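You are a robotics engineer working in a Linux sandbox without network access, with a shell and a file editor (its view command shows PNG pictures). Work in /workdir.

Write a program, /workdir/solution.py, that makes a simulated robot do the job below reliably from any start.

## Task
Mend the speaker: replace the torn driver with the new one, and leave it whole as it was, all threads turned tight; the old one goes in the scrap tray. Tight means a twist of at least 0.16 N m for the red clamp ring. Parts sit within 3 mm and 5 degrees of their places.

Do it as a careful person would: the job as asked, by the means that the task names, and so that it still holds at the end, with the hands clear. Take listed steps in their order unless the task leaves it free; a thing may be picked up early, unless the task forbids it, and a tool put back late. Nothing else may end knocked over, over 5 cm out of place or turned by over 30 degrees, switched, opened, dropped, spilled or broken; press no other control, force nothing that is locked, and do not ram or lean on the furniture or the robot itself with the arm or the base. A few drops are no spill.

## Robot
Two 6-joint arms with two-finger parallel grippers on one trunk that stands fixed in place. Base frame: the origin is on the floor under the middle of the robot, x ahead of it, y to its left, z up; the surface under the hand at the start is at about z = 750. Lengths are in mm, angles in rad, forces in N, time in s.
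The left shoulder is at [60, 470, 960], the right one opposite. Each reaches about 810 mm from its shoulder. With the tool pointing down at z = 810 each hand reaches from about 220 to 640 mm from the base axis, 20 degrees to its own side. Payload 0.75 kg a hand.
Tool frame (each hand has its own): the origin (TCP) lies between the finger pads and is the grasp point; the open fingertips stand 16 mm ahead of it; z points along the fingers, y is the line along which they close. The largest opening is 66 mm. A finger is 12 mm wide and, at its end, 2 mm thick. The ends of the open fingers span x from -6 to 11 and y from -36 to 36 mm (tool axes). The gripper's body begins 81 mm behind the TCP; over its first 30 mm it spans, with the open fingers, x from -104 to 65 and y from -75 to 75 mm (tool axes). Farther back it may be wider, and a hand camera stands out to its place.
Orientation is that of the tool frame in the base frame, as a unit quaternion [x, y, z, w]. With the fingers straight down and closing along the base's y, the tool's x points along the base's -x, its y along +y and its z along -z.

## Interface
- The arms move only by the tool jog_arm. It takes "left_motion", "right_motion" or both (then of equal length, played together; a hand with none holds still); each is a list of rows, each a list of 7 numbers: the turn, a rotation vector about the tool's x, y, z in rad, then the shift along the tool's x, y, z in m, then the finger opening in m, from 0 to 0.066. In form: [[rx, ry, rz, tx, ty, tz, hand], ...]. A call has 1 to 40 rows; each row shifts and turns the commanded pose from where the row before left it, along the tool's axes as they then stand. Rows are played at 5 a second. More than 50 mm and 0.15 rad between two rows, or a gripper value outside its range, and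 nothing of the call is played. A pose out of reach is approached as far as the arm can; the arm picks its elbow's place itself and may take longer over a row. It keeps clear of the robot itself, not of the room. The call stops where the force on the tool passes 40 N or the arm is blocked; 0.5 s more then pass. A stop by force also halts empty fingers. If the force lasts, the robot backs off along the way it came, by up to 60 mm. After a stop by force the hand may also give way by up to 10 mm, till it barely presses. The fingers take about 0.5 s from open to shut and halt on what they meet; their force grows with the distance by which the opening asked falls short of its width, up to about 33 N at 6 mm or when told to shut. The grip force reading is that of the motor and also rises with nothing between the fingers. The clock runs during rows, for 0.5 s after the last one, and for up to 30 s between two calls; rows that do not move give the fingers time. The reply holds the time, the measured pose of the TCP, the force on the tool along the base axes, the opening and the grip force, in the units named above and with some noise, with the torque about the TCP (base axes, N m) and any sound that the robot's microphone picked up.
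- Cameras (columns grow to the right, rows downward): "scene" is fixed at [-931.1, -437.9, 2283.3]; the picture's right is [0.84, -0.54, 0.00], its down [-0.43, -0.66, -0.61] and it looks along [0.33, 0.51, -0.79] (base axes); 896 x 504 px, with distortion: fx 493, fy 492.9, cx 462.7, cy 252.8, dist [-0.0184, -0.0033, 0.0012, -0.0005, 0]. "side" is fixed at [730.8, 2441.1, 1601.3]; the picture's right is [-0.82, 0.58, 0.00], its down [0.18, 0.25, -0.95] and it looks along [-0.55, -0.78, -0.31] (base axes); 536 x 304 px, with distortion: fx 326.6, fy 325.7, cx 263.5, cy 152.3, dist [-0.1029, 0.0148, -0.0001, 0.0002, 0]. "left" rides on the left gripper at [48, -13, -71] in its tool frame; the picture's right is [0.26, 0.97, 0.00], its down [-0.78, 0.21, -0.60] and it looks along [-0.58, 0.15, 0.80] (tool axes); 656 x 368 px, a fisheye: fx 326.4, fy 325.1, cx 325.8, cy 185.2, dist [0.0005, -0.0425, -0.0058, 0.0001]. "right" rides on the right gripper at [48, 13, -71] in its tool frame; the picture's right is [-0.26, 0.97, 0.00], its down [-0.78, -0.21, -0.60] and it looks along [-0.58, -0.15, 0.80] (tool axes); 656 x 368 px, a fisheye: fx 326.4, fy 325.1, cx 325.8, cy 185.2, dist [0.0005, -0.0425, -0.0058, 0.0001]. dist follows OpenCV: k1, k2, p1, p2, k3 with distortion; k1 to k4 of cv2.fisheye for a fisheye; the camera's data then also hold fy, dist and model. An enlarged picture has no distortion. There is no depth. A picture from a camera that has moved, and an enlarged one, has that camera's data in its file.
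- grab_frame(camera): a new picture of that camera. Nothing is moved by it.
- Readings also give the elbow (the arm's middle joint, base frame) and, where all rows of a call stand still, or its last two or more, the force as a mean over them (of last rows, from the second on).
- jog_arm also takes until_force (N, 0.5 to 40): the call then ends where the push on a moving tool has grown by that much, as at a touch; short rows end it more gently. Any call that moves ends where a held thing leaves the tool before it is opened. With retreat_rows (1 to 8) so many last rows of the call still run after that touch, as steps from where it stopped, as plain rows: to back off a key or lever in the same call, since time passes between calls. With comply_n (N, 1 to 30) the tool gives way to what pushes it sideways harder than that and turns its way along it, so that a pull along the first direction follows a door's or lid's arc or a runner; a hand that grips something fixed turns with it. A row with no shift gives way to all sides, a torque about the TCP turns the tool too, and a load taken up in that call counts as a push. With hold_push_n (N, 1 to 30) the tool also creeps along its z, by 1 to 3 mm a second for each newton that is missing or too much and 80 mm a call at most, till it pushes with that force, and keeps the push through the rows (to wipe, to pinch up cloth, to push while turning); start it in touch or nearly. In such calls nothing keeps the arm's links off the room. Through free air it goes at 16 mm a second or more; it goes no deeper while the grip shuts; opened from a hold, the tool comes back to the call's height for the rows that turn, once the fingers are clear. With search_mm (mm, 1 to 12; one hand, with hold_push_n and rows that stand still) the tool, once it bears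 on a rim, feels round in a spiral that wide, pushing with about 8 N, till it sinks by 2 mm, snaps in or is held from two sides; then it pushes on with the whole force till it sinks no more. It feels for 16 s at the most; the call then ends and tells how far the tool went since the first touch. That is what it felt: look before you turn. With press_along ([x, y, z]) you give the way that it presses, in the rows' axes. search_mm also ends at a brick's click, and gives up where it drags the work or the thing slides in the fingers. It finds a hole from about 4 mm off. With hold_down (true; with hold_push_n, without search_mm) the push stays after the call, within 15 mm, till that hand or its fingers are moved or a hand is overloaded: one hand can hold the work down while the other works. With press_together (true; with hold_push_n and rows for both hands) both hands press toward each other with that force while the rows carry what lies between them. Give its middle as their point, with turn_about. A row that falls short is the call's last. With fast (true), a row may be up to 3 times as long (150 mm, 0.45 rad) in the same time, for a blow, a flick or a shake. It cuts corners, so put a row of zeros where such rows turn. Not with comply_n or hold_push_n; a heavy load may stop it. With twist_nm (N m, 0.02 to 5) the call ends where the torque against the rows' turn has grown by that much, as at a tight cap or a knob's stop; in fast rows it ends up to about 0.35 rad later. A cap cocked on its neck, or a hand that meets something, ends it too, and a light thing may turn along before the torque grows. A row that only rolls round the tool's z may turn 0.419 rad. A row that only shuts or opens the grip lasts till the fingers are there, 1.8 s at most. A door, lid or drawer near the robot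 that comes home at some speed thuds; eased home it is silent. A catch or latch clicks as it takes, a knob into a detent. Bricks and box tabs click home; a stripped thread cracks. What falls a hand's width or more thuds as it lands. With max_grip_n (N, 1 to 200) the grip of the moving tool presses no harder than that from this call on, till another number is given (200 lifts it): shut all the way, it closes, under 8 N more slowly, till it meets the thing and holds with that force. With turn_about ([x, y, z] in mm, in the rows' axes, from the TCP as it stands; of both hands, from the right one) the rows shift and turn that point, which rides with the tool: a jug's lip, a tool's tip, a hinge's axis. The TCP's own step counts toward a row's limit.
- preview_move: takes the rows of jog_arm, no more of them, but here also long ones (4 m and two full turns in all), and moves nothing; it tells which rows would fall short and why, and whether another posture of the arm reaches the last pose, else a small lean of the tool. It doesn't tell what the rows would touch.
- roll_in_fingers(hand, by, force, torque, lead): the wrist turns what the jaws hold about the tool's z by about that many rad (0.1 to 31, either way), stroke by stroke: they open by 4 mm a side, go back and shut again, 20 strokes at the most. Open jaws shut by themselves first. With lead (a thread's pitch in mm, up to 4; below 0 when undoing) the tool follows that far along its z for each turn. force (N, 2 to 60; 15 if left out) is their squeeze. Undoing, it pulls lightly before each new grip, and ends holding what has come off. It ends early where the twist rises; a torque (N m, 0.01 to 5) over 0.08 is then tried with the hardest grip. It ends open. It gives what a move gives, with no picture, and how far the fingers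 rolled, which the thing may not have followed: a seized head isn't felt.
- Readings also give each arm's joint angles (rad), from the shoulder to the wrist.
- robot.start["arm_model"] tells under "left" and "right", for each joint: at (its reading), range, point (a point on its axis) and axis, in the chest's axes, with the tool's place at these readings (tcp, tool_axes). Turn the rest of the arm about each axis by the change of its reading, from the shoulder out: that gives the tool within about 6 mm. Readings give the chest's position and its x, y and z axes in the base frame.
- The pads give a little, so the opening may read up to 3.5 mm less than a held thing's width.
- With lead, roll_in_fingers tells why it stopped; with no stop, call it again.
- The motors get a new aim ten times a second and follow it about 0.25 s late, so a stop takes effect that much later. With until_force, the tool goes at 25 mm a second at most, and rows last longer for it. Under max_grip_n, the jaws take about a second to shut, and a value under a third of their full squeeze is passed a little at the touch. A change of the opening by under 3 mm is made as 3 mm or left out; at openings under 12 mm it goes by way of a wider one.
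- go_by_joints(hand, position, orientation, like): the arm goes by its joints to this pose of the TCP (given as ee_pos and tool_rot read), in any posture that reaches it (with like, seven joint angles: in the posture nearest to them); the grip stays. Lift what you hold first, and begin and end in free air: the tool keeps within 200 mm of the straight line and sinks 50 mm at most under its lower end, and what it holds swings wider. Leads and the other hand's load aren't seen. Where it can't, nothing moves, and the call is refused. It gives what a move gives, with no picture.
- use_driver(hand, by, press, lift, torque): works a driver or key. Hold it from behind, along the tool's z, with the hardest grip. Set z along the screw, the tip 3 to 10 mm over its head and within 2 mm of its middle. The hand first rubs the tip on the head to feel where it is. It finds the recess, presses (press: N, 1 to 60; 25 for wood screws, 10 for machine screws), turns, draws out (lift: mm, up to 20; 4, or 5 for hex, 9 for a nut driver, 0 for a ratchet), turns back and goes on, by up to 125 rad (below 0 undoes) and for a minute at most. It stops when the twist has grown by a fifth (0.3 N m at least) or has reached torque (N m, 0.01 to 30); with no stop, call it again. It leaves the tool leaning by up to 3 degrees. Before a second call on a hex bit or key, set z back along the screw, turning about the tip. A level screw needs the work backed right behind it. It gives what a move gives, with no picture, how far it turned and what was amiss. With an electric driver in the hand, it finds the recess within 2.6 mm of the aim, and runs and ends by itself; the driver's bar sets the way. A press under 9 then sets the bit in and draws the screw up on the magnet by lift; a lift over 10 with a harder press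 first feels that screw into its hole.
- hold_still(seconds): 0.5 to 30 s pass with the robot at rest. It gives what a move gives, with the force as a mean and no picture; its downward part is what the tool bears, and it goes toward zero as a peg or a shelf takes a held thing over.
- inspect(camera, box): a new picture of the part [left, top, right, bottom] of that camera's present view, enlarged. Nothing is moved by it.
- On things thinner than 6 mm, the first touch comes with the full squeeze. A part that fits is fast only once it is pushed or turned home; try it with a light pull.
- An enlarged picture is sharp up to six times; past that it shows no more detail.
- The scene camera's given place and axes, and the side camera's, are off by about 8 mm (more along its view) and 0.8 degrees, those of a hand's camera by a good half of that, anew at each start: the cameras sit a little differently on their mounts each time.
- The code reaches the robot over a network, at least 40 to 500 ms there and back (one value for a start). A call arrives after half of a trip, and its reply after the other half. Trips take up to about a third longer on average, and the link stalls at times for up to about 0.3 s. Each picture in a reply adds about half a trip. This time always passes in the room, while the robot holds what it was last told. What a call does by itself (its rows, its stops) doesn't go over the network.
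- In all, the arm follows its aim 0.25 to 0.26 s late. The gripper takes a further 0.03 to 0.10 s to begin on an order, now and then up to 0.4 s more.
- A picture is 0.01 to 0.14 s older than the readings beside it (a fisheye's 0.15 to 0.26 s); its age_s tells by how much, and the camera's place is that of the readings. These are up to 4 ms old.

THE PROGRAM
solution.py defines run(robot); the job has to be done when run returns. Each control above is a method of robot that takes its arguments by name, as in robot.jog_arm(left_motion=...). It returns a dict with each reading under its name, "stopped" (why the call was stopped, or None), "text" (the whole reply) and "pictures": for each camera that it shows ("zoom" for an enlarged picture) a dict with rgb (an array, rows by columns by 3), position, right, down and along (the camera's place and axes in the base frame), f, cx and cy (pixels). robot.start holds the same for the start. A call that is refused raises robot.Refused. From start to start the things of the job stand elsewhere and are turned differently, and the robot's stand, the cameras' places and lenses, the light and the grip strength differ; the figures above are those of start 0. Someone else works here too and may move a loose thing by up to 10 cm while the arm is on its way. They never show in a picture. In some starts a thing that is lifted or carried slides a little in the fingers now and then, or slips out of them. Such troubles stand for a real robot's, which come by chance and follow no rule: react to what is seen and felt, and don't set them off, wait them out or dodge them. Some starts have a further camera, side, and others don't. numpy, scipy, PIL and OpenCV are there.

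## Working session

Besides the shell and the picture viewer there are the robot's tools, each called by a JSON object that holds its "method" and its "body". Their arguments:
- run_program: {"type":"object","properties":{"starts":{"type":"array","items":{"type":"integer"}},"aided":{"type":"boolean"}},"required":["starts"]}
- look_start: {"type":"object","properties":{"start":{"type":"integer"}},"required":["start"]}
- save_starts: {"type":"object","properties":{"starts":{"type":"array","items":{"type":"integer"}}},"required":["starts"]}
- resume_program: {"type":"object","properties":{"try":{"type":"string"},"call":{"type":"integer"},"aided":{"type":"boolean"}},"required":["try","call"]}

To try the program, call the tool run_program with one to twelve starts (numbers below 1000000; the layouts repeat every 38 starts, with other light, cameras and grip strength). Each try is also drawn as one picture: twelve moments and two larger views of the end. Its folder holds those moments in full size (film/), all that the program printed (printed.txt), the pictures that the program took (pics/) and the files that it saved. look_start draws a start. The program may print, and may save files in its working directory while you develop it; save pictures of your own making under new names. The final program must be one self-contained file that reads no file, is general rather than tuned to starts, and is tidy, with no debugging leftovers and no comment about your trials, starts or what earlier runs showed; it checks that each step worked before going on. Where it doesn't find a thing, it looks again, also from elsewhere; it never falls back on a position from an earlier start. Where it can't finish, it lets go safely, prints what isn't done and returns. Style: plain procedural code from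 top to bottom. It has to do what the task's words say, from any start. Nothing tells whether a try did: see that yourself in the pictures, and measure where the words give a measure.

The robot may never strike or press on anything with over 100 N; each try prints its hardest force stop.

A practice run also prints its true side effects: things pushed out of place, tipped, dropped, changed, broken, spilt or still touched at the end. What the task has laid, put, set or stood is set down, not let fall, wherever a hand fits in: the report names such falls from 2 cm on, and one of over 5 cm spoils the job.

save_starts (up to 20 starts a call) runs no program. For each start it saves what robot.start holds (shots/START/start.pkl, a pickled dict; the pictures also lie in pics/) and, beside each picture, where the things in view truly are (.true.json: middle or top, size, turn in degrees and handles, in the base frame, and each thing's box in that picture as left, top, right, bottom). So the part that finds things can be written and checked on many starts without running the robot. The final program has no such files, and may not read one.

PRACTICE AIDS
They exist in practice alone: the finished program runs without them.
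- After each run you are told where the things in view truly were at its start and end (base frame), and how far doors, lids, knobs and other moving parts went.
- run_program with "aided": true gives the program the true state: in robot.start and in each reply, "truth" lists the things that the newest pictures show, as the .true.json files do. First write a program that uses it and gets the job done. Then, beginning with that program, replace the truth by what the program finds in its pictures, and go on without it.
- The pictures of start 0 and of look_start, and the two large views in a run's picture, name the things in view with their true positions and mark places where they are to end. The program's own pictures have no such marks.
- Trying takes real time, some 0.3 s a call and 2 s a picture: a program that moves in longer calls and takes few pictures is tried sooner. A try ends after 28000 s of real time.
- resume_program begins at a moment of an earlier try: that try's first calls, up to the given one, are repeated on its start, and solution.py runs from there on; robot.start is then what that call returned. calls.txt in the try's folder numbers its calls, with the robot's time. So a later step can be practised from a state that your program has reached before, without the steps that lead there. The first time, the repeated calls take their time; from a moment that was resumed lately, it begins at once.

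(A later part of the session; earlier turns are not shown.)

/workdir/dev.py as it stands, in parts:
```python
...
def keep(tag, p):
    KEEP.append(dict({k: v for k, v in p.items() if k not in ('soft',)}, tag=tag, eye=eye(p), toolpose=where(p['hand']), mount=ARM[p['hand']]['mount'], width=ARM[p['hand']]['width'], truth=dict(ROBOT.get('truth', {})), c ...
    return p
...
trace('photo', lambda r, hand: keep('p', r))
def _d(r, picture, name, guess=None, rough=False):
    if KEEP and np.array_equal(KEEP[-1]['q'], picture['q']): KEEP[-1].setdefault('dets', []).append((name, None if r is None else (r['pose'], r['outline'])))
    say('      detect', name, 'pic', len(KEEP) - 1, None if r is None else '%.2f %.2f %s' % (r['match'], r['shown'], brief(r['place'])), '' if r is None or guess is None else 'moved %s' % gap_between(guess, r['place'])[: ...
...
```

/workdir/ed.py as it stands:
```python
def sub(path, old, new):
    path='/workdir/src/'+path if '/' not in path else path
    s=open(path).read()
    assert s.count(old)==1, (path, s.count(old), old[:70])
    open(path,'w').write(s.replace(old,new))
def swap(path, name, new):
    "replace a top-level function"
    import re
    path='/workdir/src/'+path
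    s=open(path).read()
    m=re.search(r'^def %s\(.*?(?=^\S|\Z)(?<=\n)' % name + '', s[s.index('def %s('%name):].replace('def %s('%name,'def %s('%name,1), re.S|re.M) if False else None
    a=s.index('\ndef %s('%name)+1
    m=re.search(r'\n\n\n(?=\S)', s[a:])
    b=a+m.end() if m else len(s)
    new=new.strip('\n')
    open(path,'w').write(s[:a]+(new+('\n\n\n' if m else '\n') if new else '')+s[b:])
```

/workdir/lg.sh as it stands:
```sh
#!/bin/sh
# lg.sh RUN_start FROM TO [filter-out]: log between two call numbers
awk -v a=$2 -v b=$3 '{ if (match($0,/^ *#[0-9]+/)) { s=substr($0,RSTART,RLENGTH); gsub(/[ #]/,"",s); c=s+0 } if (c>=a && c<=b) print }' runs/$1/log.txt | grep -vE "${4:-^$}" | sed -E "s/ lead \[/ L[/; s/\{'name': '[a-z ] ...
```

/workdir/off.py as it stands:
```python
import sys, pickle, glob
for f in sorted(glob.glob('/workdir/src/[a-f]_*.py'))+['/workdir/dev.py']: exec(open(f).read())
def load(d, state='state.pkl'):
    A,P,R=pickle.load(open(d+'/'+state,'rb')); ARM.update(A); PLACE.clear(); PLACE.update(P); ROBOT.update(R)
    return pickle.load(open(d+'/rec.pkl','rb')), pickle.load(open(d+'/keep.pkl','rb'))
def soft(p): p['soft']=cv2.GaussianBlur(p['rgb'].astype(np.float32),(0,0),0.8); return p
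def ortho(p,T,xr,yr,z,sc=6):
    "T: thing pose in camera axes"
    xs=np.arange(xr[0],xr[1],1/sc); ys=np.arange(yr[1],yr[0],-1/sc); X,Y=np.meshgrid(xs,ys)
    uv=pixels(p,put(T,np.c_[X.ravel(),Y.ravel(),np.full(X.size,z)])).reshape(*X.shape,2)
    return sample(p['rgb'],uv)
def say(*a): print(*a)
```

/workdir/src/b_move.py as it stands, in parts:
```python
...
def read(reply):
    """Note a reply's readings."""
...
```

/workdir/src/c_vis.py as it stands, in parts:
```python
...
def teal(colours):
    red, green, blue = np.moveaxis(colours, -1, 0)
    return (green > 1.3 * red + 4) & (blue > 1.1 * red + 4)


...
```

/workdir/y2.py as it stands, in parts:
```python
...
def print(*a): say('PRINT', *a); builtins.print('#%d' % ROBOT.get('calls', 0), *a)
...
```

```bash
cd /workdir && python3 - <<'E'
exec(open('ed.py').read())
sub('./dev.py',"def _d(r, picture, name, guess=None, rough=False):","def _d(r, picture, name, guess=None, within=0, rough=False):")
sub('./off.py',"(0,0),0.8); return p","(0,0),0.8); p['mat']=np.percentile(np.r_[p['soft'][teal(p['soft']),1],255],70); return p")
E
(timeout 500 python3 dtest.py 2 028_start0 028_start1 028_start2 > /tmp/d1.txt 2>&1 &) ; timeout 500 python3 dtest.py 3 028_start3 028_start4 028_start5 > /tmp/d2.txt 2>&1; sleep 20; cat /tmp/d1.txt /tmp/d2.txt
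```

```text
      detect speaker pic -1 1.00 0.93 [357.0 75.8 811.0 y-88] moved [ 52.1  -90.83  -1.95]
      detect new driver pic -1 0.84 1.00 [376.1 -65.7 769.7 y-63] moved [  16.45 -103.68  -11.29]
      detect tray pic -1 0.99 0.79 [415.6 -192.8 790.9 y-90] moved [ 37.77 -92.45  11.87]
      detect speaker pic -1 0.94 1.00 [358.9 75.2 813.0 y-88] moved [ 52.72 -89.01  -0.  ]
      detect new driver pic -1 1.00 1.00 [378.3 -55.5 770.0 y-63] moved [  8.38 -97.09 -10.96]
      detect tray pic -1 1.00 1.00 [419.8 -212.3 784.6 y-90] moved [ 57.3  -88.2    5.64]
      detect speaker pic -1 0.98 1.00 [358.5 73.7 812.7 y-88] moved [ 54.22 -89.44  -0.28]
      detect new driver pic -1 None 
      detect tray pic -1 None 
      detect speaker pic -1 0.95 1.00 [358.2 73.7 813.3 y-88] moved [ 54.17 -89.71   0.3 ]
      detect new driver pic -1 0.93 1.00 [374.8 -62.2 779.4 y-63] moved [  12.76 -103.23   -1.62]
      detect tray pic -1 0.99 1.00 [413.2 -202.1 786.0 y-90] moved [ 47.12 -94.85   7.03]
      detect speaker pic -1 0.98 0.93 [358.2 73.6 812.9 y-87] moved [ 54.32 -89.73  -0.09]
      detect new driver pic -1 0.84 1.00 [375.2 -62.6 779.5 y-63] moved [  13.25 -103.09   -1.45]
      detect tray pic -1 None 
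      detect speaker pic -1 0.97 0.96 [358.0 74.0 813.7 y-88] moved [ 53.89 -89.91   0.74]
      detect new driver pic -1 1.00 0.73 [376.3 -63.4 776.9 y-63] moved [  14.41 -102.45   -4.07]
      detect tray pic -1 None 
      detect speaker pic -1 1.00 1.00 [357.7 73.3 813.3 y-88] moved [ 54.56 -90.3    0.34]
      detect new driver pic -1 None 
028_start0 12 new driver missed d311 0.88;       detect tray pic -1 None 
      detect speaker pic -1 0.95 1.00 [358.4 73.9 813.0 y-88] moved [ 54.05 -89.55   0.04]
      detect new driver pic -1 0.91 0.72 [375.2 -62.0 778.8 y-63] moved [  12.74 -102.82   -2.17]
      detect tray pic -1 None 
      detect speaker pic -1 None 
      detect new driver pic -1 None 
028_start0 16 new driver missed d312 0.44;       detect tray pic -1 None 
      detect housing pic -1 0.55 0.85 [448.2 134.4 786.6 y-88] moved [-1.41  0.26 -0.4 ]
028_start0 18 housing FALSE [448.2 134.4 786.6 y-88] true [358.0 73.0 787.0 y-88] 0.55 0.85
      detect grille pic -1 None 
      detect new driver pic -1 None 
      detect tray pic -1 None 
      detect housing pic -1 0.96 0.82 [359.5 77.0 788.6 y-88] moved [ 52.88 -90.35   1.61]
      detect grille pic -1 None 
      detect ring pic -1 0.93 1.00 [358.8 98.9 810.2 y-88] moved [ 52.95 -90.13   1.19]
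      detect new driver pic -1 None 
      detect old driver pic -1 None 
028_start0 20 old driver missed d179 0.00;       detect tray pic -1 None 
      detect housing pic -1 0.95 0.84 [359.7 74.0 788.6 y-88] moved [ 55.89 -90.33   1.62]
      detect grille pic -1 None 
      detect ring pic -1 0.89 0.98 [359.2 95.9 810.2 y-88] moved [ 56.   -89.85   1.18]
      detect new driver pic -1 None 
      detect old driver pic -1 None 
028_start0 22 old driver missed d97 0.50;       detect tray pic -1 None 
      detect housing pic -1 None 
      detect grille pic -1 None 
      detect ring pic -1 0.86 0.96 [358.5 94.7 811.4 y-152] moved [105.14  11.26   1.37]
      detect new driver pic -1 None 
      detect old driver pic -1 None 
028_start0 24 old driver missed d95 0.35;       detect tray pic -1 None 
      detect housing pic -1 None 
      detect grille pic -1 None 
      detect ring pic -1 0.92 0.99 [357.8 92.9 813.9 y103] moved [-37.76  99.21   0.91]
      detect new driver pic -1 None 
      detect old driver pic -1 None 
028_start0 26 old driver missed d99 0.39;       detect tray pic -1 None 
      detect housing pic -1 None 
      detect grille pic -1 None 
      detect ring pic -1 0.92 0.85 [358.3 91.1 822.7 y54] moved [-99.75  37.14   0.68]
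      detect new driver pic -1 None 
      detect old driver pic -1 None 
      detect tray pic -1 None 
      detect housing pic -1 0.98 0.77 [359.2 72.5 788.3 y-87] moved [ 51.86 -90.63   1.27]
      detect grille pic -1 None 
      detect ring pic -1 None 
      detect new driver pic -1 None 
      detect old driver pic -1 0.94 1.00 [358.0 94.6 807.9 y-88] moved [ 53.26 -89.88   1.92]
      detect tray pic -1 None 
      detect housing pic -1 None 
      detect grille pic -1 None 
      detect ring pic -1 None 
      detect new driver pic -1 None 
      detect old driver pic -1 0.95 0.78 [358.7 94.2 807.2 y-88] moved [ 53.72 -90.23   1.25]
      detect tray pic -1 None 
      detect housing pic -1 None 
      detect grille pic -1 None 
      detect ring pic -1 None 
      detect new driver pic -1 None 
      detect old driver pic -1 0.90 1.00 [323.1 -22.9 779.7 y-106] moved [ 74.81 -68.92  -1.27]
      detect tray pic -1 0.99 1.00 [422.5 -211.5 780.8 y-90] moved [ 56.46 -85.54   1.79]
      detect housing pic -1 None 
      detect grille pic -1 None 
      detect ring pic -1 0.90 1.00 [470.0 92.5 775.7 y-100] moved [ 69.42 -74.02  -0.3 ]
      detect new driver pic -1 1.00 0.82 [373.9 -61.2 782.7 y-63] moved [  11.45 -103.57    1.74]
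      detect old driver pic -1 0.97 1.00 [322.4 -27.0 782.6 y-106] moved [ 78.92 -68.47   1.63]
      detect tray pic -1 None 
      detect housing pic -1 None 
      detect grille pic -1 None 
      detect ring pic -1 None 
      detect new driver pic -1 None 
      detect old driver pic -1 None 
      detect tray pic -1 0.81 0.68 [421.9 -211.7 780.0 y-90] moved [ 56.67 -86.09   1.04]
      detect housing pic -1 None 
      detect grille pic -1 None 
      detect ring pic -1 None 
      detect new driver pic -1 None 
      detect old driver pic -1 0.98 1.00 [423.2 -210.3 786.2 y-131] moved [ 99.51 -27.15   1.16]
      detect tray pic -1 1.00 0.92 [422.5 -211.7 780.5 y-90] moved [ 56.66 -85.45   1.54]
      detect housing pic -1 None 
      detect grille pic -1 None 
      detect ring pic -1 0.93 1.00 [469.4 93.2 776.0 y-100] moved [ 68.87 -74.79  -0.05]
      detect new driver pic -1 1.00 1.00 [374.1 -60.9 783.1 y-63] moved [  11.26 -103.27    2.07]
      detect old driver pic -1 0.84 1.00 [423.2 -210.6 785.8 y-131] moved [ 99.76 -26.9    0.75]
      detect tray pic -1 1.00 0.78 [421.5 -211.2 781.4 y-90] moved [ 56.16 -86.52   2.39]
      detect housing pic -1 None 
      detect grille pic -1 None 
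      detect ring pic -1 0.96 1.00 [469.2 92.5 776.1 y-100] moved [ 69.59 -74.9    0.14]
      detect new driver pic -1 None 
      detect old driver pic -1 0.86 1.00 [423.1 -210.9 785.7 y-131] moved [100.02 -26.87   0.75]
      detect tray pic -1 1.00 0.84 [421.4 -211.5 781.2 y-90] moved [ 56.53 -86.55   2.15]
      detect housing pic -1 None 
      detect grille pic -1 None 
      detect ring pic -1 0.84 1.00 [466.4 93.9 773.1 y-100] moved [ 68.69 -77.9   -2.86]
      detect new driver pic -1 0.88 1.00 [468.3 -63.1 778.7 y-49] moved [ -17.43 -101.04   -2.33]
      detect old driver pic -1 None 
      detect tray pic -1 None 
      detect housing pic -1 None 
      detect grille pic -1 None 
      detect ring pic -1 None 
      detect new driver pic -1 1.00 1.00 [469.0 -66.0 780.2 y-49] moved [ -14.83 -102.43   -0.83]
      detect old driver pic -1 None 
      detect tray pic -1 None 
      detect housing pic -1 None 
      detect grille pic -1 None 
      detect ring pic -1 None 
      detect new driver pic -1 None 
      detect old driver pic -1 None 
      detect tray pic -1 None 
      detect housing pic -1 None 
      detect grille pic -1 None 
      detect ring pic -1 None 
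      detect new driver pic -1 1.00 1.00 [431.7 41.8 782.4 y-0] moved [-88.28 -56.22   1.44]
      detect old driver pic -1 None 
      detect tray pic -1 None 
      detect housing pic -1 None 
      detect grille pic -1 None 
      detect ring pic -1 None 
      detect new driver pic -1 0.93 0.78 [431.9 42.8 781.7 y0] moved [-88.12 -56.18   0.66]
      detect old driver pic -1 None 
      detect tray pic -1 None 
      detect housing pic -1 0.98 0.95 [359.4 72.8 788.6 y-87] moved [ 51.53 -90.41   1.59]
      detect grille pic -1 None 
      detect ring pic -1 None 
      detect new driver pic -1 0.99 1.00 [358.1 95.0 807.4 y-2] moved [-85.88 -59.06   1.41]
      detect old driver pic -1 None 
      detect tray pic -1 None 
      detect housing pic -1 0.97 0.94 [359.5 72.2 788.6 y-87] moved [ 52.17 -90.38   1.65]
      detect grille pic -1 None 
      detect ring pic -1 None 
      detect new driver pic -1 0.97 1.00 [358.2 94.3 807.5 y-2] moved [-85.76 -59.7    1.48]
      detect old driver pic -1 None 
      detect tray pic -1 None 
      detect housing pic -1 None 
      detect grille pic -1 None 
      detect ring pic -1 0.93 1.00 [466.2 92.5 775.8 y-100] moved [ 70.1  -77.85  -0.2 ]
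      detect new driver pic -1 None 
      detect old driver pic -1 None 
      detect tray pic -1 None 
      detect housing pic -1 None 
      detect grille pic -1 None 
      detect ring pic -1 0.87 0.87 [359.0 96.2 835.1 y-109] moved [ 82.31 -64.7    0.05]
      detect new driver pic -1 None 
      detect old driver pic -1 None 
      detect tray pic -1 None 
      detect housing pic -1 0.96 1.00 [348.6 222.8 784.6 y-89] moved [-94.78 -96.41  -2.42]
028_start0 64 housing FALSE [348.6 222.8 784.6 y-89] true [355.0 68.0 787.0 y-90] 0.96 1.00
      detect grille pic -1 0.85 1.00 [348.4 223.5 783.8 y-89] moved [ 55.88 -90.62   0.85]
      detect ring pic -1 0.87 0.96 [355.8 91.0 813.1 y148] moved [44.36 97.31  2.13]
      detect new driver pic -1 None 
028_start0 64 new driver missed d100 0.00;       detect old driver pic -1 None 
      detect tray pic -1 None 
      detect housing pic -1 None 
      detect grille pic -1 0.80 0.87 [348.4 223.7 783.6 y-89] moved [ 55.75 -90.6    0.58]
      detect ring pic -1 0.86 0.97 [351.9 93.5 810.5 y-103] moved [ 77.98 -73.39   1.45]
      detect new driver pic -1 None 
028_start0 66 new driver missed d97 0.00;       detect old driver pic -1 None 
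      detect tray pic -1 None 
      detect housing pic -1 0.99 0.84 [348.1 75.2 789.6 y-92] moved [ 59.85 -85.89   2.58]
      detect grille pic -1 None 
      detect ring pic -1 0.97 1.00 [349.0 97.1 810.8 y-115] moved [ 88.8  -55.73   1.8 ]
      detect new driver pic -1 None 
028_start0 68 new driver missed d179 0.00;       detect old driver pic -1 None 
      detect tray pic -1 None 
      detect housing pic -1 0.95 1.00 [349.0 74.6 789.1 y-92] moved [ 60.39 -84.97   2.1 ]
      detect grille pic -1 None 
      detect ring pic -1 0.97 1.00 [349.8 96.6 810.3 y-115] moved [ 88.92 -54.76   1.27]
      detect new driver pic -1 None 
028_start0 70 new driver missed d179 0.00;       detect old driver pic -1 None 
      detect tray pic -1 0.98 1.00 [420.6 -201.0 785.0 y-90] moved [ 46.03 -87.37   6.05]
      detect housing pic -1 None 
028_start0 72 housing missed d302 0.75;       detect grille pic -1 0.98 1.00 [348.7 224.4 781.9 y-89] moved [ 55.04 -90.23  -1.09]
      detect ring pic -1 0.96 1.00 [347.9 97.1 809.0 y-115] moved [ 89.22 -56.73  -0.01]
      detect new driver pic -1 None 
028_start0 72 new driver missed d273 0.00;       detect old driver pic -1 None 
      detect tray pic -1 None 
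      detect housing pic -1 1.00 0.66 [348.6 223.1 783.8 y-89] moved [-87.99 -90.48  -3.19]
028_start0 74 housing FALSE [348.6 223.1 783.8 y-89] true [346.0 72.0 787.0 y-92] 1.00 0.66
      detect grille pic -1 None 
      detect ring pic -1 None 
      detect new driver pic -1 None 
      detect old driver pic -1 None 
      detect tray pic -1 None 
      detect speaker pic -1 1.00 1.00 [349.2 75.4 813.2 y-93] moved [ 61.07 -83.74   0.18]
      detect new driver pic -1 None 
028_start0 76 new driver missed d202 0.00;       detect tray pic -1 1.00 0.77 [419.1 -203.2 785.2 y-90] moved [ 48.21 -88.89   6.18]
      detect speaker pic -1 None 
      detect new driver pic -1 1.00 1.00 [351.2 126.3 769.7 y-129] moved [103.67 -31.61 -11.3 ]
      detect tray pic -1 0.85 0.67 [400.9 -202.3 781.7 y-89] moved [ 55.01 -95.12   2.73]
      detect speaker pic -1 None 
      detect new driver pic -1 None 
      detect tray pic -1 1.00 1.00 [405.1 -207.3 784.6 y-91] moved [ 59.89 -90.89   5.56]
      detect speaker pic -1 1.00 1.00 [426.2 -51.9 812.8 y-96] moved [ 65.93 -83.37  -0.16]
      detect new driver pic -1 None 
      detect tray pic -1 None 
      detect speaker pic -1 1.00 1.00 [426.2 -51.8 813.5 y-96] moved [ 65.91 -83.34   0.51]
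      detect new driver pic -1 None 
      detect tray pic -1 0.82 0.76 [404.7 -207.7 778.0 y-89] moved [ 60.28 -91.25  -1.01]
      detect speaker pic -1 1.00 0.88 [426.4 -52.1 813.1 y-96] moved [ 66.12 -83.18   0.15]
      detect new driver pic -1 0.97 1.00 [352.0 131.5 779.6 y-129] moved [ 99.14 -34.3   -1.43]
      detect tray pic -1 0.82 1.00 [411.8 -212.9 769.6 y-94] moved [ 65.42 -84.1   -9.44]
      detect speaker pic -1 1.00 1.00 [426.1 -52.0 813.2 y-96] moved [ 66.1  -83.41   0.19]
      detect new driver pic -1 0.86 1.00 [351.2 131.0 780.6 y-129] moved [100.04 -34.53  -0.44]
      detect tray pic -1 1.00 0.84 [405.9 -204.9 780.3 y-91] moved [ 57.49 -90.07   1.33]
      detect speaker pic -1 0.92 0.99 [426.0 -51.5 813.4 y-96] moved [ 65.56 -83.64   0.41]
      detect new driver pic -1 None 
      detect tray pic -1 None 
      detect speaker pic -1 1.00 1.00 [426.4 -51.7 812.8 y-96] moved [ 65.73 -83.22  -0.2 ]
      detect new driver pic -1 None 
      detect tray pic -1 None 
      detect speaker pic -1 None 
      detect new driver pic -1 None 
      detect tray pic -1 None 
      detect speaker pic -1 1.00 1.00 [346.6 -65.7 813.6 y-87] moved [ 53.51 -91.35   0.64]
      detect new driver pic -1 None 
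      detect tray pic -1 0.99 1.00 [406.2 -204.7 781.3 y-91] moved [ 57.3  -89.83   2.34]
      detect speaker pic -1 None 
028_start1 20 speaker missed d161 0.78;       detect new driver pic -1 None 
      detect tray pic -1 None 
028_start1 20 tray missed d313 0.59;       detect housing pic -1 None 
028_start1 22 housing missed d172 0.00;       detect grille pic -1 None 
      detect new driver pic -1 None 
      detect tray pic -1 None 
      detect housing pic -1 0.91 1.00 [343.6 -67.1 789.3 y-88] moved [ 52.91 -91.32   2.34]
      detect grille pic -1 None 
      detect ring pic -1 0.91 1.00 [342.9 -45.2 810.8 y-88] moved [ 53.02 -92.     1.78]
      detect new driver pic -1 None 
      detect old driver pic -1 None 
028_start1 24 old driver missed d184 0.00;       detect tray pic -1 0.97 1.00 [405.9 -204.8 781.2 y-91] moved [ 57.35 -90.09   2.19]
      detect housing pic -1 None 
      detect grille pic -1 None 
      detect ring pic -1 0.89 1.00 [342.4 -45.2 810.2 y-88] moved [ 53.02 -92.51   1.22]
      detect new driver pic -1 None 
      detect old driver pic -1 None 
028_start1 26 old driver missed d120 0.00;       detect tray pic -1 None 
      detect housing pic -1 None 
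      detect grille pic -1 None 
      detect ring pic -1 None 
      detect new driver pic -1 None 
      detect old driver pic -1 None 
      detect tray pic -1 0.98 0.68 [405.1 -201.7 781.8 y-91] moved [ 54.26 -90.93   2.83]
      detect housing pic -1 None 
< truncated lines 262-535 >
...[387.2 47.1 811.9 y-132] moved [106.96 -21.83   0.86]
      detect old driver pic -1 None 
      detect tray pic -1 None 
      detect speaker pic -1 1.00 0.71 [360.6 -32.3 811.1 y-134] moved [105.45 -22.38  -1.91]
      detect new driver pic -1 1.00 1.00 [320.1 89.6 770.1 y-72] moved [  33.14 -103.2   -10.86]
      detect tray pic -1 None 
      detect speaker pic -1 None 
      detect new driver pic -1 None 
      detect tray pic -1 None 
      detect speaker pic -1 1.00 1.00 [360.6 -32.9 813.0 y-134] moved [105.93 -21.96  -0.04]
      detect new driver pic -1 0.86 1.00 [318.1 91.8 781.4 y-72] moved [  30.43 -104.44    0.42]
      detect tray pic -1 None 
      detect speaker pic -1 1.00 0.98 [360.8 -32.6 812.9 y-134] moved [105.56 -22.06  -0.09]
      detect new driver pic -1 None 
      detect tray pic -1 1.00 1.00 [405.3 -215.4 785.1 y-91] moved [ 56.41 -92.66   6.07]
      detect speaker pic -1 1.00 0.86 [360.1 -32.6 813.4 y-134] moved [106.1  -22.59   0.36]
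      detect new driver pic -1 None 
      detect tray pic -1 0.95 0.79 [404.4 -214.6 783.9 y-91] moved [ 55.62 -93.56   4.95]
      detect speaker pic -1 0.98 0.71 [360.8 -32.1 813.0 y-134] moved [105.17 -22.39  -0.02]
      detect new driver pic -1 None 
      detect tray pic -1 None 
      detect speaker pic -1 1.00 1.00 [343.7 -66.2 812.9 y-91] moved [ 62.75 -88.26  -0.12]
      detect new driver pic -1 None 
      detect tray pic -1 1.00 0.93 [407.1 -220.2 781.4 y-90] moved [ 61.23 -90.92   2.4 ]
      detect speaker pic -1 None 
      detect new driver pic -1 None 
028_start4 21 new driver missed d324 0.27;       detect tray pic -1 None 
      detect housing pic -1 0.92 1.00 [345.1 -69.9 789.0 y-92] moved [ 64.04 -87.72   1.99]
      detect grille pic -1 None 
      detect ring pic -1 0.93 1.00 [346.0 -48.0 810.6 y-92] moved [ 64.06 -87.78   1.63]
      detect new driver pic -1 None 
      detect old driver pic -1 None 
028_start4 24 old driver missed d189 0.37;       detect tray pic -1 1.00 0.96 [407.2 -220.1 781.4 y-90] moved [ 61.11 -90.85   2.39]
      detect housing pic -1 0.90 0.92 [346.2 -68.5 788.5 y-93] moved [ 62.53 -86.63   1.46]
      detect grille pic -1 None 
      detect ring pic -1 None 
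028_start4 27 ring missed d89 0.76;       detect new driver pic -1 None 
      detect old driver pic -1 None 
028_start4 27 old driver missed d92 0.39;       detect tray pic -1 None 
      detect housing pic -1 0.88 0.77 [347.0 -67.4 788.7 y-93] moved [ 62.46 -86.92   1.71]
      detect grille pic -1 None 
      detect ring pic -1 0.83 0.97 [348.0 -45.3 812.8 y165] moved [69.67 80.03  1.79]
      detect new driver pic -1 None 
      detect old driver pic -1 None 
028_start4 30 old driver missed d93 0.30;       detect tray pic -1 None 
      detect housing pic -1 None 
      detect grille pic -1 None 
      detect ring pic -1 0.91 0.85 [349.7 -44.9 819.9 y65] moved [-92.51  54.32  -0.08]
      detect new driver pic -1 0.82 1.00 [319.6 93.2 780.9 y-72] moved [  29.53 -102.54   -0.08]
      detect old driver pic -1 None 
      detect tray pic -1 None 
      detect housing pic -1 0.97 0.90 [347.8 -68.2 788.5 y-92] moved [ 64.32 -87.99   1.52]
      detect grille pic -1 None 
      detect ring pic -1 0.92 0.88 [530.8 -147.5 773.7 y-88] moved [ 60.44 -88.33  -2.26]
      detect new driver pic -1 None 
      detect old driver pic -1 1.00 1.00 [348.6 -46.4 807.7 y-93] moved [ 66.03 -86.1    1.66]
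      detect tray pic -1 None 
      detect housing pic -1 None 
      detect grille pic -1 None 
      detect ring pic -1 0.81 1.00 [529.5 -145.0 776.6 y-88] moved [ 57.89 -89.56   0.64]
      detect new driver pic -1 None 
      detect old driver pic -1 None 
      detect tray pic -1 None 
      detect housing pic -1 None 
      detect grille pic -1 None 
      detect ring pic -1 0.84 1.00 [532.7 -143.7 775.1 y-88] moved [ 56.77 -86.37  -0.88]
      detect new driver pic -1 None 
      detect old driver pic -1 None 
028_start4 42 old driver missed d195 0.82;       detect tray pic -1 1.00 0.92 [409.5 -219.0 781.3 y-90] moved [ 60.05 -88.47   2.27]
      detect housing pic -1 None 
      detect grille pic -1 None 
      detect ring pic -1 None 
      detect new driver pic -1 0.95 0.79 [317.6 92.1 781.7 y-72] moved [  30.25 -103.82    0.7 ]
      detect old driver pic -1 None 
      detect tray pic -1 None 
      detect housing pic -1 0.92 0.75 [443.5 -76.6 784.1 y-92] moved [68.52  7.66 -2.91]
028_start4 48 housing FALSE [443.5 -76.6 784.1 y-92] true [347.0 -68.0 787.0 y-91] 0.92 0.75
      detect grille pic -1 1.00 0.77 [444.3 -76.8 783.2 y-92] moved [ 64.85 -86.47   0.18]
      detect ring pic -1 None 
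028_start4 48 ring missed d312 0.73;       detect new driver pic -1 0.95 1.00 [333.6 30.9 781.9 y-74] moved [  35.05 -103.03    0.95]
      detect old driver pic -1 None 
      detect tray pic -1 None 
      detect housing pic -1 None 
      detect grille pic -1 None 
      detect ring pic -1 0.82 1.00 [529.6 -146.6 775.6 y-88] moved [ 59.52 -89.52  -0.36]
      detect new driver pic -1 0.91 0.79 [347.3 -48.7 822.6 y-79] moved [ 41.65 -98.5    0.6 ]
      detect old driver pic -1 None 
      detect tray pic -1 None 
      detect housing pic -1 0.99 1.00 [347.3 -69.0 788.9 y-91] moved [ 62.55 -88.64   1.88]
      detect grille pic -1 None 
      detect ring pic -1 None 
      detect new driver pic -1 0.92 1.00 [347.6 -47.1 807.2 y-79] moved [ 42.96 -99.44   1.2 ]
      detect old driver pic -1 0.89 1.00 [410.1 -220.6 782.8 y-117] moved [ 96.14 -48.53  -2.17]
      detect tray pic -1 1.00 0.98 [407.5 -220.0 781.5 y-90] moved [ 60.96 -90.46   2.54]
      detect housing pic -1 None 
      detect grille pic -1 None 
      detect ring pic -1 0.91 0.87 [527.8 -145.3 776.5 y-88] moved [ 58.09 -92.26   0.54]
      detect new driver pic -1 None 
      detect old driver pic -1 None 
      detect tray pic -1 None 
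      detect housing pic -1 0.97 1.00 [347.4 -68.9 789.1 y-91] moved [ 62.42 -88.55   2.09]
      detect grille pic -1 None 
      detect ring pic -1 None 
      detect new driver pic -1 0.93 1.00 [347.9 -46.7 807.1 y-79] moved [ 42.61 -99.01   1.06]
      detect old driver pic -1 0.90 1.00 [410.0 -220.5 783.0 y-117] moved [ 96.13 -48.69  -1.98]
      detect tray pic -1 1.00 0.96 [407.5 -219.9 781.6 y-90] moved [ 60.92 -90.52   2.56]
      detect housing pic -1 None 
      detect grille pic -1 None 
      detect ring pic -1 0.90 0.88 [320.6 -172.3 777.5 y-70] moved [  26.12 -104.61    1.51]
      detect new driver pic -1 None 
      detect old driver pic -1 None 
      detect tray pic -1 None 
      detect housing pic -1 0.97 1.00 [347.3 -69.1 789.0 y-91] moved [ 62.62 -88.65   1.97]
      detect grille pic -1 None 
      detect ring pic -1 None 
      detect new driver pic -1 0.93 1.00 [347.5 -47.3 807.6 y-79] moved [ 43.09 -99.58   1.62]
      detect old driver pic -1 0.88 1.00 [410.1 -220.6 783.0 y-117] moved [ 96.12 -48.55  -2.  ]
      detect tray pic -1 1.00 0.92 [407.7 -220.0 781.5 y-90] moved [ 60.95 -90.35   2.55]
      detect housing pic -1 None 
      detect grille pic -1 None 
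      detect ring pic -1 0.88 0.87 [322.5 -173.1 777.4 y-63] moved [  14.22 -106.6     1.43]
      detect new driver pic -1 None 
      detect old driver pic -1 None 
      detect tray pic -1 None 
      detect housing pic -1 0.97 1.00 [347.2 -69.0 788.9 y-91] moved [ 62.51 -88.76   1.88]
      detect grille pic -1 None 
      detect ring pic -1 None 
      detect new driver pic -1 0.90 1.00 [347.7 -46.7 806.9 y-79] moved [ 42.59 -99.28   0.9 ]
      detect old driver pic -1 0.90 1.00 [409.8 -220.6 783.0 y-117] moved [ 96.31 -48.84  -2.  ]
      detect tray pic -1 1.00 0.95 [407.3 -220.0 781.6 y-90] moved [ 60.96 -90.71   2.62]
      detect housing pic -1 None 
      detect grille pic -1 None 
      detect ring pic -1 0.88 0.85 [320.5 -172.2 777.2 y-55] moved [  -2.03 -107.89    1.18]
      detect new driver pic -1 None 
      detect old driver pic -1 None 
      detect tray pic -1 None 
      detect housing pic -1 1.00 0.74 [347.5 -69.0 789.9 y-91] moved [ 62.59 -88.4    2.95]
      detect grille pic -1 1.00 1.00 [444.5 -75.9 785.1 y-93] moved [ 63.96 -86.33   2.1 ]
      detect ring pic -1 0.95 1.00 [318.3 -172.5 777.5 y-56] moved [   0.52 -107.38    1.5 ]
      detect new driver pic -1 0.83 1.00 [348.9 -45.4 806.4 y-79] moved [ 41.46 -97.79   0.43]
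      detect old driver pic -1 None 
      detect tray pic -1 None 
      detect housing pic -1 1.00 0.71 [444.1 -76.3 784.0 y-92] moved [68.19  8.26 -2.95]
028_start4 81 housing FALSE [444.1 -76.3 784.0 y-92] true [347.0 -68.0 787.0 y-91] 1.00 0.71
      detect grille pic -1 None 
      detect ring pic -1 0.92 0.85 [348.0 -46.4 835.6 y-49] moved [ -12.68 -108.23    1.59]
      detect new driver pic -1 None 
      detect old driver pic -1 None 
      detect tray pic -1 None 
      detect housing pic -1 0.99 0.67 [347.3 -68.8 790.0 y-91] moved [ 62.39 -88.6    3.  ]
      detect grille pic -1 1.00 1.00 [444.3 -75.8 785.3 y-93] moved [ 63.89 -86.53   2.27]
      detect ring pic -1 0.94 1.00 [321.4 -173.2 777.6 y-50] moved [ -11.53 -107.34    1.6 ]
      detect new driver pic -1 None 
      detect old driver pic -1 None 
      detect tray pic -1 None 
      detect housing pic -1 1.00 0.68 [444.4 -76.4 783.8 y-92] moved [68.25  8.62 -3.23]
028_start4 87 housing FALSE [444.4 -76.4 783.8 y-92] true [347.0 -68.0 787.0 y-91] 1.00 0.68
      detect grille pic -1 None 
      detect ring pic -1 0.82 0.86 [346.6 -47.0 832.5 y-42] moved [ -24.84 -104.45    0.48]
      detect new driver pic -1 None 
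      detect old driver pic -1 None 
      detect tray pic -1 None 
      detect housing pic -1 0.99 0.68 [347.6 -68.4 789.3 y-91] moved [ 61.93 -88.36   2.32]
      detect grille pic -1 1.00 1.00 [444.6 -75.4 784.8 y-93] moved [ 63.41 -86.22   1.81]
      detect ring pic -1 0.90 1.00 [321.4 -172.3 777.6 y-42] moved [ -26.24 -104.74    1.62]
      detect new driver pic -1 0.86 0.93 [349.1 -44.1 806.6 y-79] moved [ 40.3  -97.4    0.58]
      detect old driver pic -1 None 
      detect tray pic -1 0.83 0.73 [397.3 -219.5 780.6 y-90] moved [  60.49 -100.69    1.64]
      detect housing pic -1 1.00 0.71 [444.1 -76.0 784.0 y-92] moved [67.89  8.31 -3.02]
028_start4 93 housing FALSE [444.1 -76.0 784.0 y-92] true [347.0 -68.0 787.0 y-91] 1.00 0.71
      detect grille pic -1 None 
      detect ring pic -1 0.83 0.86 [346.1 -47.2 834.6 y-41] moved [ -27.75 -105.16    0.62]
      detect new driver pic -1 None 
      detect old driver pic -1 None 
      detect tray pic -1 None 
      detect speaker pic -1 None 
      detect new driver pic -1 0.94 1.00 [478.8 158.8 765.6 y66] moved [-90.68  50.74 -15.38]
      detect tray pic -1 None 
      detect speaker pic -1 1.00 0.77 [434.9 -43.9 811.9 y-64] moved [  11.65 -108.18   -1.14]
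      detect new driver pic -1 None 
      detect tray pic -1 1.00 1.00 [466.4 -263.2 781.0 y-90] moved [ 58.19 -91.58   1.96]
      detect speaker pic -1 0.99 0.94 [434.9 -43.8 812.9 y-64] moved [  11.54 -108.09   -0.13]
      detect new driver pic -1 0.94 1.00 [470.3 166.3 780.6 y66] moved [-87.26  61.55  -0.39]
      detect tray pic -1 None 
      detect speaker pic -1 1.00 1.00 [434.4 -43.7 813.1 y-64] moved [  11.32 -108.53    0.07]
      detect new driver pic -1 1.00 1.00 [470.3 166.2 779.3 y66] moved [-87.34  61.48  -1.67]
      detect tray pic -1 None 
      detect speaker pic -1 1.00 1.00 [435.0 -43.9 812.8 y-64] moved [  11.72 -108.13   -0.16]
      detect new driver pic -1 None 
      detect tray pic -1 None 
      detect speaker pic -1 1.00 0.77 [434.6 -44.0 813.4 y-64] moved [  11.61 -108.46    0.43]
      detect new driver pic -1 0.90 0.97 [470.5 165.7 782.4 y66] moved [-87.74  61.15   1.37]
      detect tray pic -1 None 
      detect speaker pic -1 1.00 0.96 [417.1 -114.3 812.2 y-73] moved [  28.92 -104.94   -0.78]
      detect new driver pic -1 None 
      detect tray pic -1 1.00 1.00 [466.2 -262.7 779.3 y-90] moved [ 57.74 -91.8    0.27]
      detect speaker pic -1 None 
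      detect new driver pic -1 None 
028_start5 21 new driver missed d218 0.00;       detect tray pic -1 None 
028_start5 21 tray missed d328 0.39;       detect speaker pic -1 None 
      detect new driver pic -1 None 
028_start5 24 new driver missed d215 0.00;       detect tray pic -1 None 
028_start5 24 tray missed d329 0.42;       detect housing pic -1 None 
      detect grille pic -1 None 
      detect new driver pic -1 None 
028_start5 27 new driver missed d211 0.00;       detect tray pic -1 None 
      detect housing pic -1 1.00 0.94 [423.9 -108.0 788.0 y-73] moved [  28.54 -104.99    1.03]
      detect grille pic -1 None 
      detect ring pic -1 0.97 1.00 [417.4 -87.2 809.7 y-73] moved [  28.6  -105.53    0.69]
      detect new driver pic -1 None 
      detect old driver pic -1 None 
028_start5 30 old driver missed d189 0.44;       detect tray pic -1 1.00 1.00 [466.2 -262.5 779.3 y-90] moved [ 57.51 -91.8    0.29]
      detect housing pic -1 None 
      detect grille pic -1 None 
      detect ring pic -1 0.84 1.00 [418.2 -85.8 809.5 y-73] moved [  27.47 -104.44    0.47]
      detect new driver pic -1 None 
      detect old driver pic -1 None 
028_start5 33 old driver missed d96 0.17;       detect tray pic -1 None 
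      detect housing pic -1 None 
      detect grille pic -1 None 
      detect ring pic -1 None 
028_start5 36 ring missed d94 0.80;       detect new driver pic -1 None 
      detect old driver pic -1 None 
028_start5 36 old driver missed d98 0.33;       detect tray pic -1 None 
      detect housing pic -1 None 
      detect grille pic -1 None 
      detect ring pic -1 0.84 0.95 [419.5 -85.8 814.0 y83] moved [-67.53  83.88   0.97]
      detect new driver pic -1 None 
      detect old driver pic -1 None 
028_start5 39 old driver missed d101 0.13;       detect tray pic -1 None 
      detect housing pic -1 None 
      detect grille pic -1 None 
      detect ring pic -1 0.92 0.85 [525.9 -147.8 811.7 y-121] moved [ 97.85 -48.61   0.69]
      detect new driver pic -1 None 
      detect old driver pic -1 None 
      detect tray pic -1 None 
      detect housing pic -1 0.97 0.93 [425.3 -107.3 788.3 y-74] moved [  30.48 -105.2     1.33]
      detect grille pic -1 None 
      detect ring pic -1 None 
      detect new driver pic -1 None 
      detect old driver pic -1 1.00 1.00 [418.6 -86.9 807.6 y-74] moved [  30.2  -104.73    1.63]
      detect tray pic -1 None 
      detect housing pic -1 None 
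      detect grille pic -1 None 
      detect ring pic -1 None 
      detect new driver pic -1 None 
      detect old driver pic -1 None 
      detect tray pic -1 0.83 0.69 [465.8 -263.3 778.7 y-90] moved [ 58.32 -92.24  -0.27]

[(('grille', True), 5), (('housing', 'FALSE'), 5), (('housing', False), 1), (('housing', True), 14), (('new driver', False), 4), (('new driver', True), 30), (('old driver', False), 14), (('old driver', True), 7), (('ring', False), 3), (('ring', True), 20), (('speaker', True), 10), (('tray', False), 2), (('tray', True), 10)]
```

```bash
cd /workdir && sed -i 's/^def say(\*a): print(\*a)/def say(*a): pass/' off.py && grep -aE "FALSE|^\[" /tmp/d1.txt /tmp/d2.txt | sed -E 's/.*(028_start[0-9] [0-9]+ [a-z ]+FALSE)/\1/' | cut -c1-330; python3 view.py runs/028_start0 3 0.8 20 32 55 64 68 74
```

```text
028_start0 18 housing FALSE [448.2 134.4 786.6 y-88] true [358.0 73.0 787.0 y-88] 0.55 0.85
028_start0 64 housing FALSE [348.6 222.8 784.6 y-89] true [355.0 68.0 787.0 y-90] 0.96 1.00
028_start0 74 housing FALSE [348.6 223.1 783.8 y-89] true [346.0 72.0 787.0 y-92] 1.00 0.66
028_start1 34 housing FALSE [515.2 -178.8 784.1 y-87] true [343.0 -70.0 787.0 y-87] 1.00 0.84
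/tmp/d1.txt:[(('grille', True), 2), (('housing', 'FALSE'), 4), (('housing', False), 2), (('housing', True), 3), (('new driver', False), 8), (('new driver', True), 11), (('old driver', False), 7), (('old driver', True), 6), (('ring', True), 16), (('speaker', False), 3), (('speaker', True), 15), (('tray', False), 1), (('tray', Tru
028_start3 54 housing FALSE [496.9 143.3 784.5 y91] true [366.0 41.0 787.0 y44] 1.00 0.70
028_start4 48 housing FALSE [443.5 -76.6 784.1 y-92] true [347.0 -68.0 787.0 y-91] 0.92 0.75
028_start4 81 housing FALSE [444.1 -76.3 784.0 y-92] true [347.0 -68.0 787.0 y-91] 1.00 0.71
028_start4 87 housing FALSE [444.4 -76.4 783.8 y-92] true [347.0 -68.0 787.0 y-91] 1.00 0.68
028_start4 93 housing FALSE [444.1 -76.0 784.0 y-92] true [347.0 -68.0 787.0 y-91] 1.00 0.71
/tmp/d2.txt:[(('grille', True), 5), (('housing', 'FALSE'), 5), (('housing', False), 1), (('housing', True), 14), (('new driver', False), 4), (('new driver', True), 30), (('old driver', False), 14), (('old driver', True), 7), (('ring', False), 3), (('ring', True), 20), (('speaker', True), 10), (('tray', False), 2), (('tray', True
```

View /tmp/m.png

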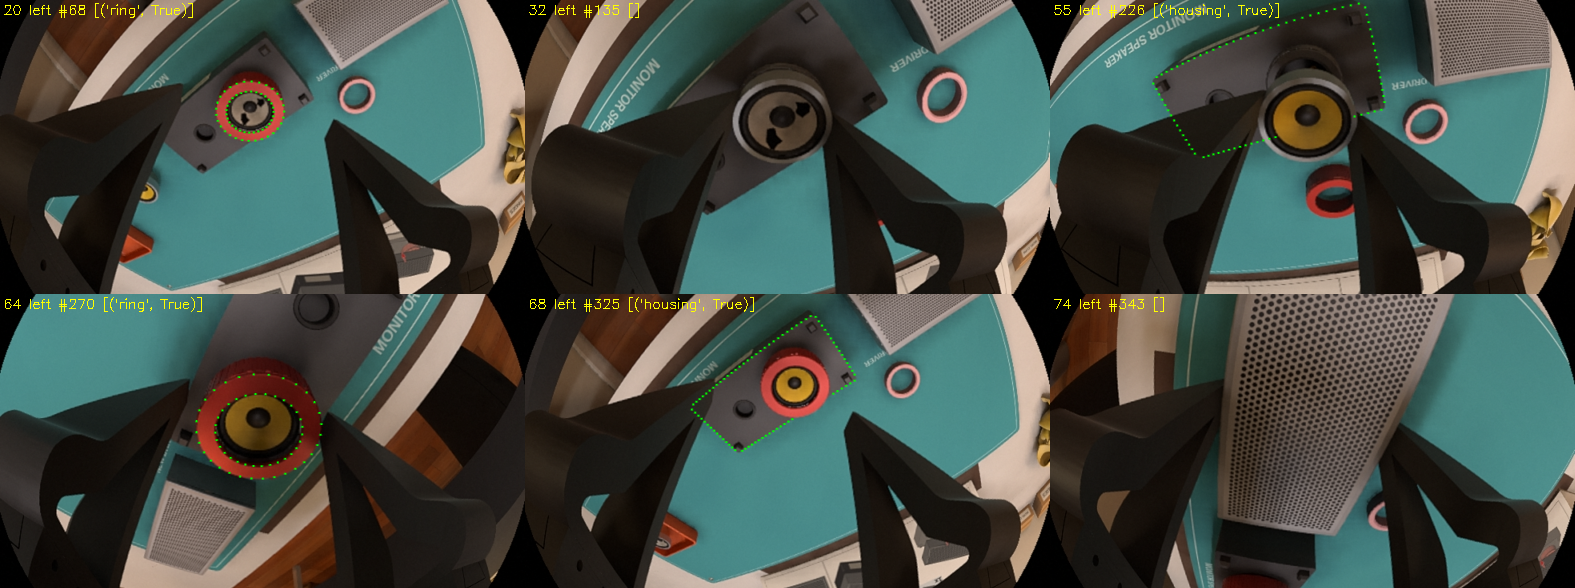

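```bash
cd /workdir && grep -n "left the tool" runs/028_start*/log.txt | cut -c1-260; n=$(grep -a "left the tool" runs/028_start3/log.txt | head -1 | sed -E 's/ *#([0-9]+).*/\1/'); W=200 ./lg.sh 028_start3 $((n-12)) $((n+10)) | head -50; ls runs/028_start3 runs/028_start3/film
```

```text
runs/028_start3/log.txt:183:   #146 jog_arm stopped in row 13 (left hand): the held thing left the tool; the commanded pose is now the measured one ['stopped in row 13 (left hand): the held thing left the tool; the commanded pose is now the measured one']
runs/028_start4/log.txt:439:   #323 jog_arm stopped in row 13 (right hand): the held thing left the tool; the commanded pose is now the measured one ['stopped in row 13 (right hand): the held thing left the tool; the commanded pose is now the measured one']
#134 moved l [356.2 86.1 821.6] err [-0.03 0.37 -2.11] [0.2 0.08 0.1 ] L[ 0 -29 -10 1 7 -7] F [0.0, 0.3, -7.4] T [-0.3, -0.15, 0.01] w 43.8 31.3
 detect housing pic 32 None 
 see housing 0.0 true [353.0, 69.0, 777.0] top [757.0, 797.0] yaw -93.0 tilt 0 | err [ 4.39 -4.33] -0.8
#136 moved l [356.3 86.1 816.1] err [0.03 0.32 0.43] [0.14 0.09 0.14] L[ 0 15 1 5 -7 -13] F [0.7, 0.1, 3.8] T [0.2, 0.22, -0.03] w 43.8 31.6
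#136 <<< lifts_off = False
#136 t310 >>> regrip_ring left -2.70 1
#138 grip 55 l [356.5 86.5 816.2] L[ 0 -5 -5 3 -1 -3] F [-4.9, 5.3, -2.7] T [-0.25, -0.11, -0.02] w 54.7 0.0
#139 roll -2.80 q -2.79 tw 0.00 l [356.6 86.3 816.5] L[ 0 -5 -4 2 -1 -7] F [-0.7, 1.9, -0.7] T [-0.09, -0.15, -0.01] w 54.7 0.0
#140 roll -2.70 q -2.70 tw 0.00 l [356.6 86.2 816.6] L[ 0 -5 -4 2 -1 0] F [-0.6, 1.1, -0.9] T [-0.1, -0.15, -0.08] w 54.7 0.0
 detect ring pic 33 0.92 0.99 [356.6 87.5 814.1 y-94] moved [-1.13 -0.8 0.83]
 see ring 0.91 true [353.0, 93.0, 804.0] top [795.0, 813.0] yaw 52.0 tilt 0 | err [ 3.56 -5.52] 34.2
#143 moved l [356.4 87. 818.9] err [-0.12 -0.49 -0.22] [0.19 0.38 0.07] L[ -2 -30 8 2 -13 -5] F [8.2, -11.0, -3.6] T [0.3, 0.16, 0.0] w 54.7 0.1
#143 settled l [356.4 87. 818.9] err [-0.12 -0.49 -0.22] [0.19 0.38 0.07] L[ -2 -30 8 2 -13 -5] F [8.2, -11.0, -3.6] T [0.3, 0.16, 0.0] w 54.7 0.1
#144 grip 0 l [356.8 87.2 818.9] L[ -2 -26 1 4 -3 -6] F [7.7, -10.6, -0.5] T [0.27, -0.05, 0.0] w 44.2 32.8
#145 bear 3 l [356.9 87.4 819. ] L[ 0 23 -2 2 1 -5] F [-1.1, 1.1, 10.5] T [0.02, -0.06, 0.0] w 44.2 33.5
 #146 jog_arm stopped in row 13 (left hand): the held thing left the tool; the commanded pose is now the measured one ['stopped in row 13 (left hand): the held thing left the tool; the commanded pose 
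#146 roll 2.70 q 0.91 tw 0.00 l [352.4 85.9 814.9] L[0 0 0 0 0 0] F [-2.3, 4.2, -1.5] T [-0.29, -0.17, -0.01] w 0.0 25.2
#146 t327 >>> lifts_off left
#147 moved l [353. 84.8 824.3] err [ 0.65 -1.08 1.43] [-0.26 -0.19 -0.42] L[ 0 -25 -9 -1 8 4] F [-0.3, 0.4, -6.1] T [-0.22, -0.17, -0.02] w 0.0 25.3
 detect housing pic 34 None 
 see housing 0.0 true [398.0, 90.0, 777.0] top [757.0, 797.0] yaw 33.0 tilt 0 | err [-40.61 -25.33] 53.2
#149 moved l [353.1 84.8 816.4] err [ 0.67 -1.06 1.49] [-0.31 -0.17 -0.54] L[ 1 18 5 -1 -5 10] F [-1.2, 2.8, 5.0] T [0.13, 0.06, 0.01] w 0.0 25.4
#149 <<< lifts_off = False
#149 t333 >>> regrip_ring left -2.70 1
#151 grip 55 l [352.7 84.4 817.4] L[ 0 -6 1 -3 -8 -1] F [0.1, -0.5, 0.4] T [0.29, 0.17, 0.04] w 55.0 0.0
#152 roll -2.80 q -2.80 tw 0.00 l [355.2 84.5 817.6] L[ 4 -6 1 -1 -1 0] F [0.8, -0.7, -1.2] T [-0.04, -0.1, 0.01] w 55.0 0.0
#153 roll -2.70 q -2.70 tw 0.10 l [354.7 84. 817.7] L[ 2 -6 1 0 -1 9] F [1.7, -2.4, -2.1] T [0.06, 0.11, -0.04] w 55.0 0.1
 detect ring pic 35 0.93 0.90 [355.0 26.9 814.0 y-94] moved [60.55 2.5 -0.12]
 see ring 0.92 true [352.0, 32.0, 804.0] top [795.0, 813.0] yaw -153.0 tilt 0 | err [ 3. -5.1] 59.2
PRINT Once more: the ring is not where it was
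#154 t340 > clear_hands
#156 grip 66 l [354.9 84.6 818. ] L[ 1 -6 -2 2 -5 3] F [-3.6, 5.5, -1.1] T [-0.23, -0.17, 0.0] w 65.9 0.0
runs/028_start3:
calls.txt
cp190.pkl
cp222.pkl
cp31.pkl
cp481.pkl
cp86.pkl
film
film.png
keep.pkl
log.txt
pics
printed.txt
rec.pkl
solution.py
state.pkl

runs/028_start3/film:
00_0s.png
01_34s.png
02_78s.png
03_113s.png
04_150s.png
05_216s.png
06_270s.png
07_376s.png
08_468s.png
09_578s.png
10_798s.png
11_885s.png
```

```bash
cd /workdir && python3 view.py runs/028_start3 3 0.8 31-36; python3 - <<'E'
import pickle
K=pickle.load(open('/workdir/runs/028_start3/keep.pkl','rb'))
for i in range(31,38):
    t=K[i]['truth']; print(i,K[i]['call'],[(n[:8],t[n]['centre'],t[n]['yaw'],t[n]['tilt']) for n in ('black speaker housing','red clamp ring','torn driver')])
E
sed -n 140,156p runs/028_start3/calls.txt | cut -c1-150
```

```text
31 130 [('black sp', [353.0, 70.0, 777.0], -93.0, 0), ('red clam', [354.0, 92.0, 803.0], 100.0, 0), ('torn dri', [354.0, 91.0, 794.0], -93.0, 0)]
32 135 [('black sp', [353.0, 69.0, 777.0], -93.0, 0), ('red clam', [353.0, 92.0, 810.0], 52.0, 1), ('torn dri', [353.0, 92.0, 794.0], -93.0, 0)]
33 141 [('black sp', [352.0, 71.0, 777.0], -92.0, 0), ('red clam', [353.0, 93.0, 804.0], 52.0, 0), ('torn dri', [352.0, 93.0, 794.0], -93.0, 0)]
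34 148 [('black sp', [398.0, 90.0, 777.0], 33.0, 0), ('red clam', [379.0, 78.0, 804.0], 171.0, 0), ('torn dri', [380.0, 79.0, 794.0], 31.0, 0)]
35 154 [('black sp', [368.0, 48.0, 777.0], 43.0, 0), ('red clam', [352.0, 32.0, 804.0], -153.0, 0), ('torn dri', [352.0, 32.0, 794.0], 42.0, 0)]
36 161 [('black sp', [368.0, 45.0, 777.0], 44.0, 0), ('red clam', [352.0, 30.0, 804.0], -147.0, 0), ('torn dri', [352.0, 29.0, 794.0], 43.0, 0)]
37 166 [('black sp', [368.0, 45.0, 777.0], 44.0, 0), ('red clam', [352.0, 30.0, 804.0], -147.0, 0), ('torn dri', [352.0, 29.0, 794.0], 43.0, 0)]
140 317.4 s jog_arm
141 317.6 s grab_frame
142 319.2 s jog_arm
143 320.5 s jog_arm
144 322.0 s jog_arm
145 323.7 s jog_arm
146 327.4 s jog_arm
147 329.3 s jog_arm
148 329.4 s grab_frame
149 333.0 s jog_arm
150 334.1 s jog_arm
151 336.2 s jog_arm
152 339.2 s jog_arm
153 340.3 s jog_arm
154 340.5 s grab_frame
155 342.2 s jog_arm
156 344.1 s jog_arm
```

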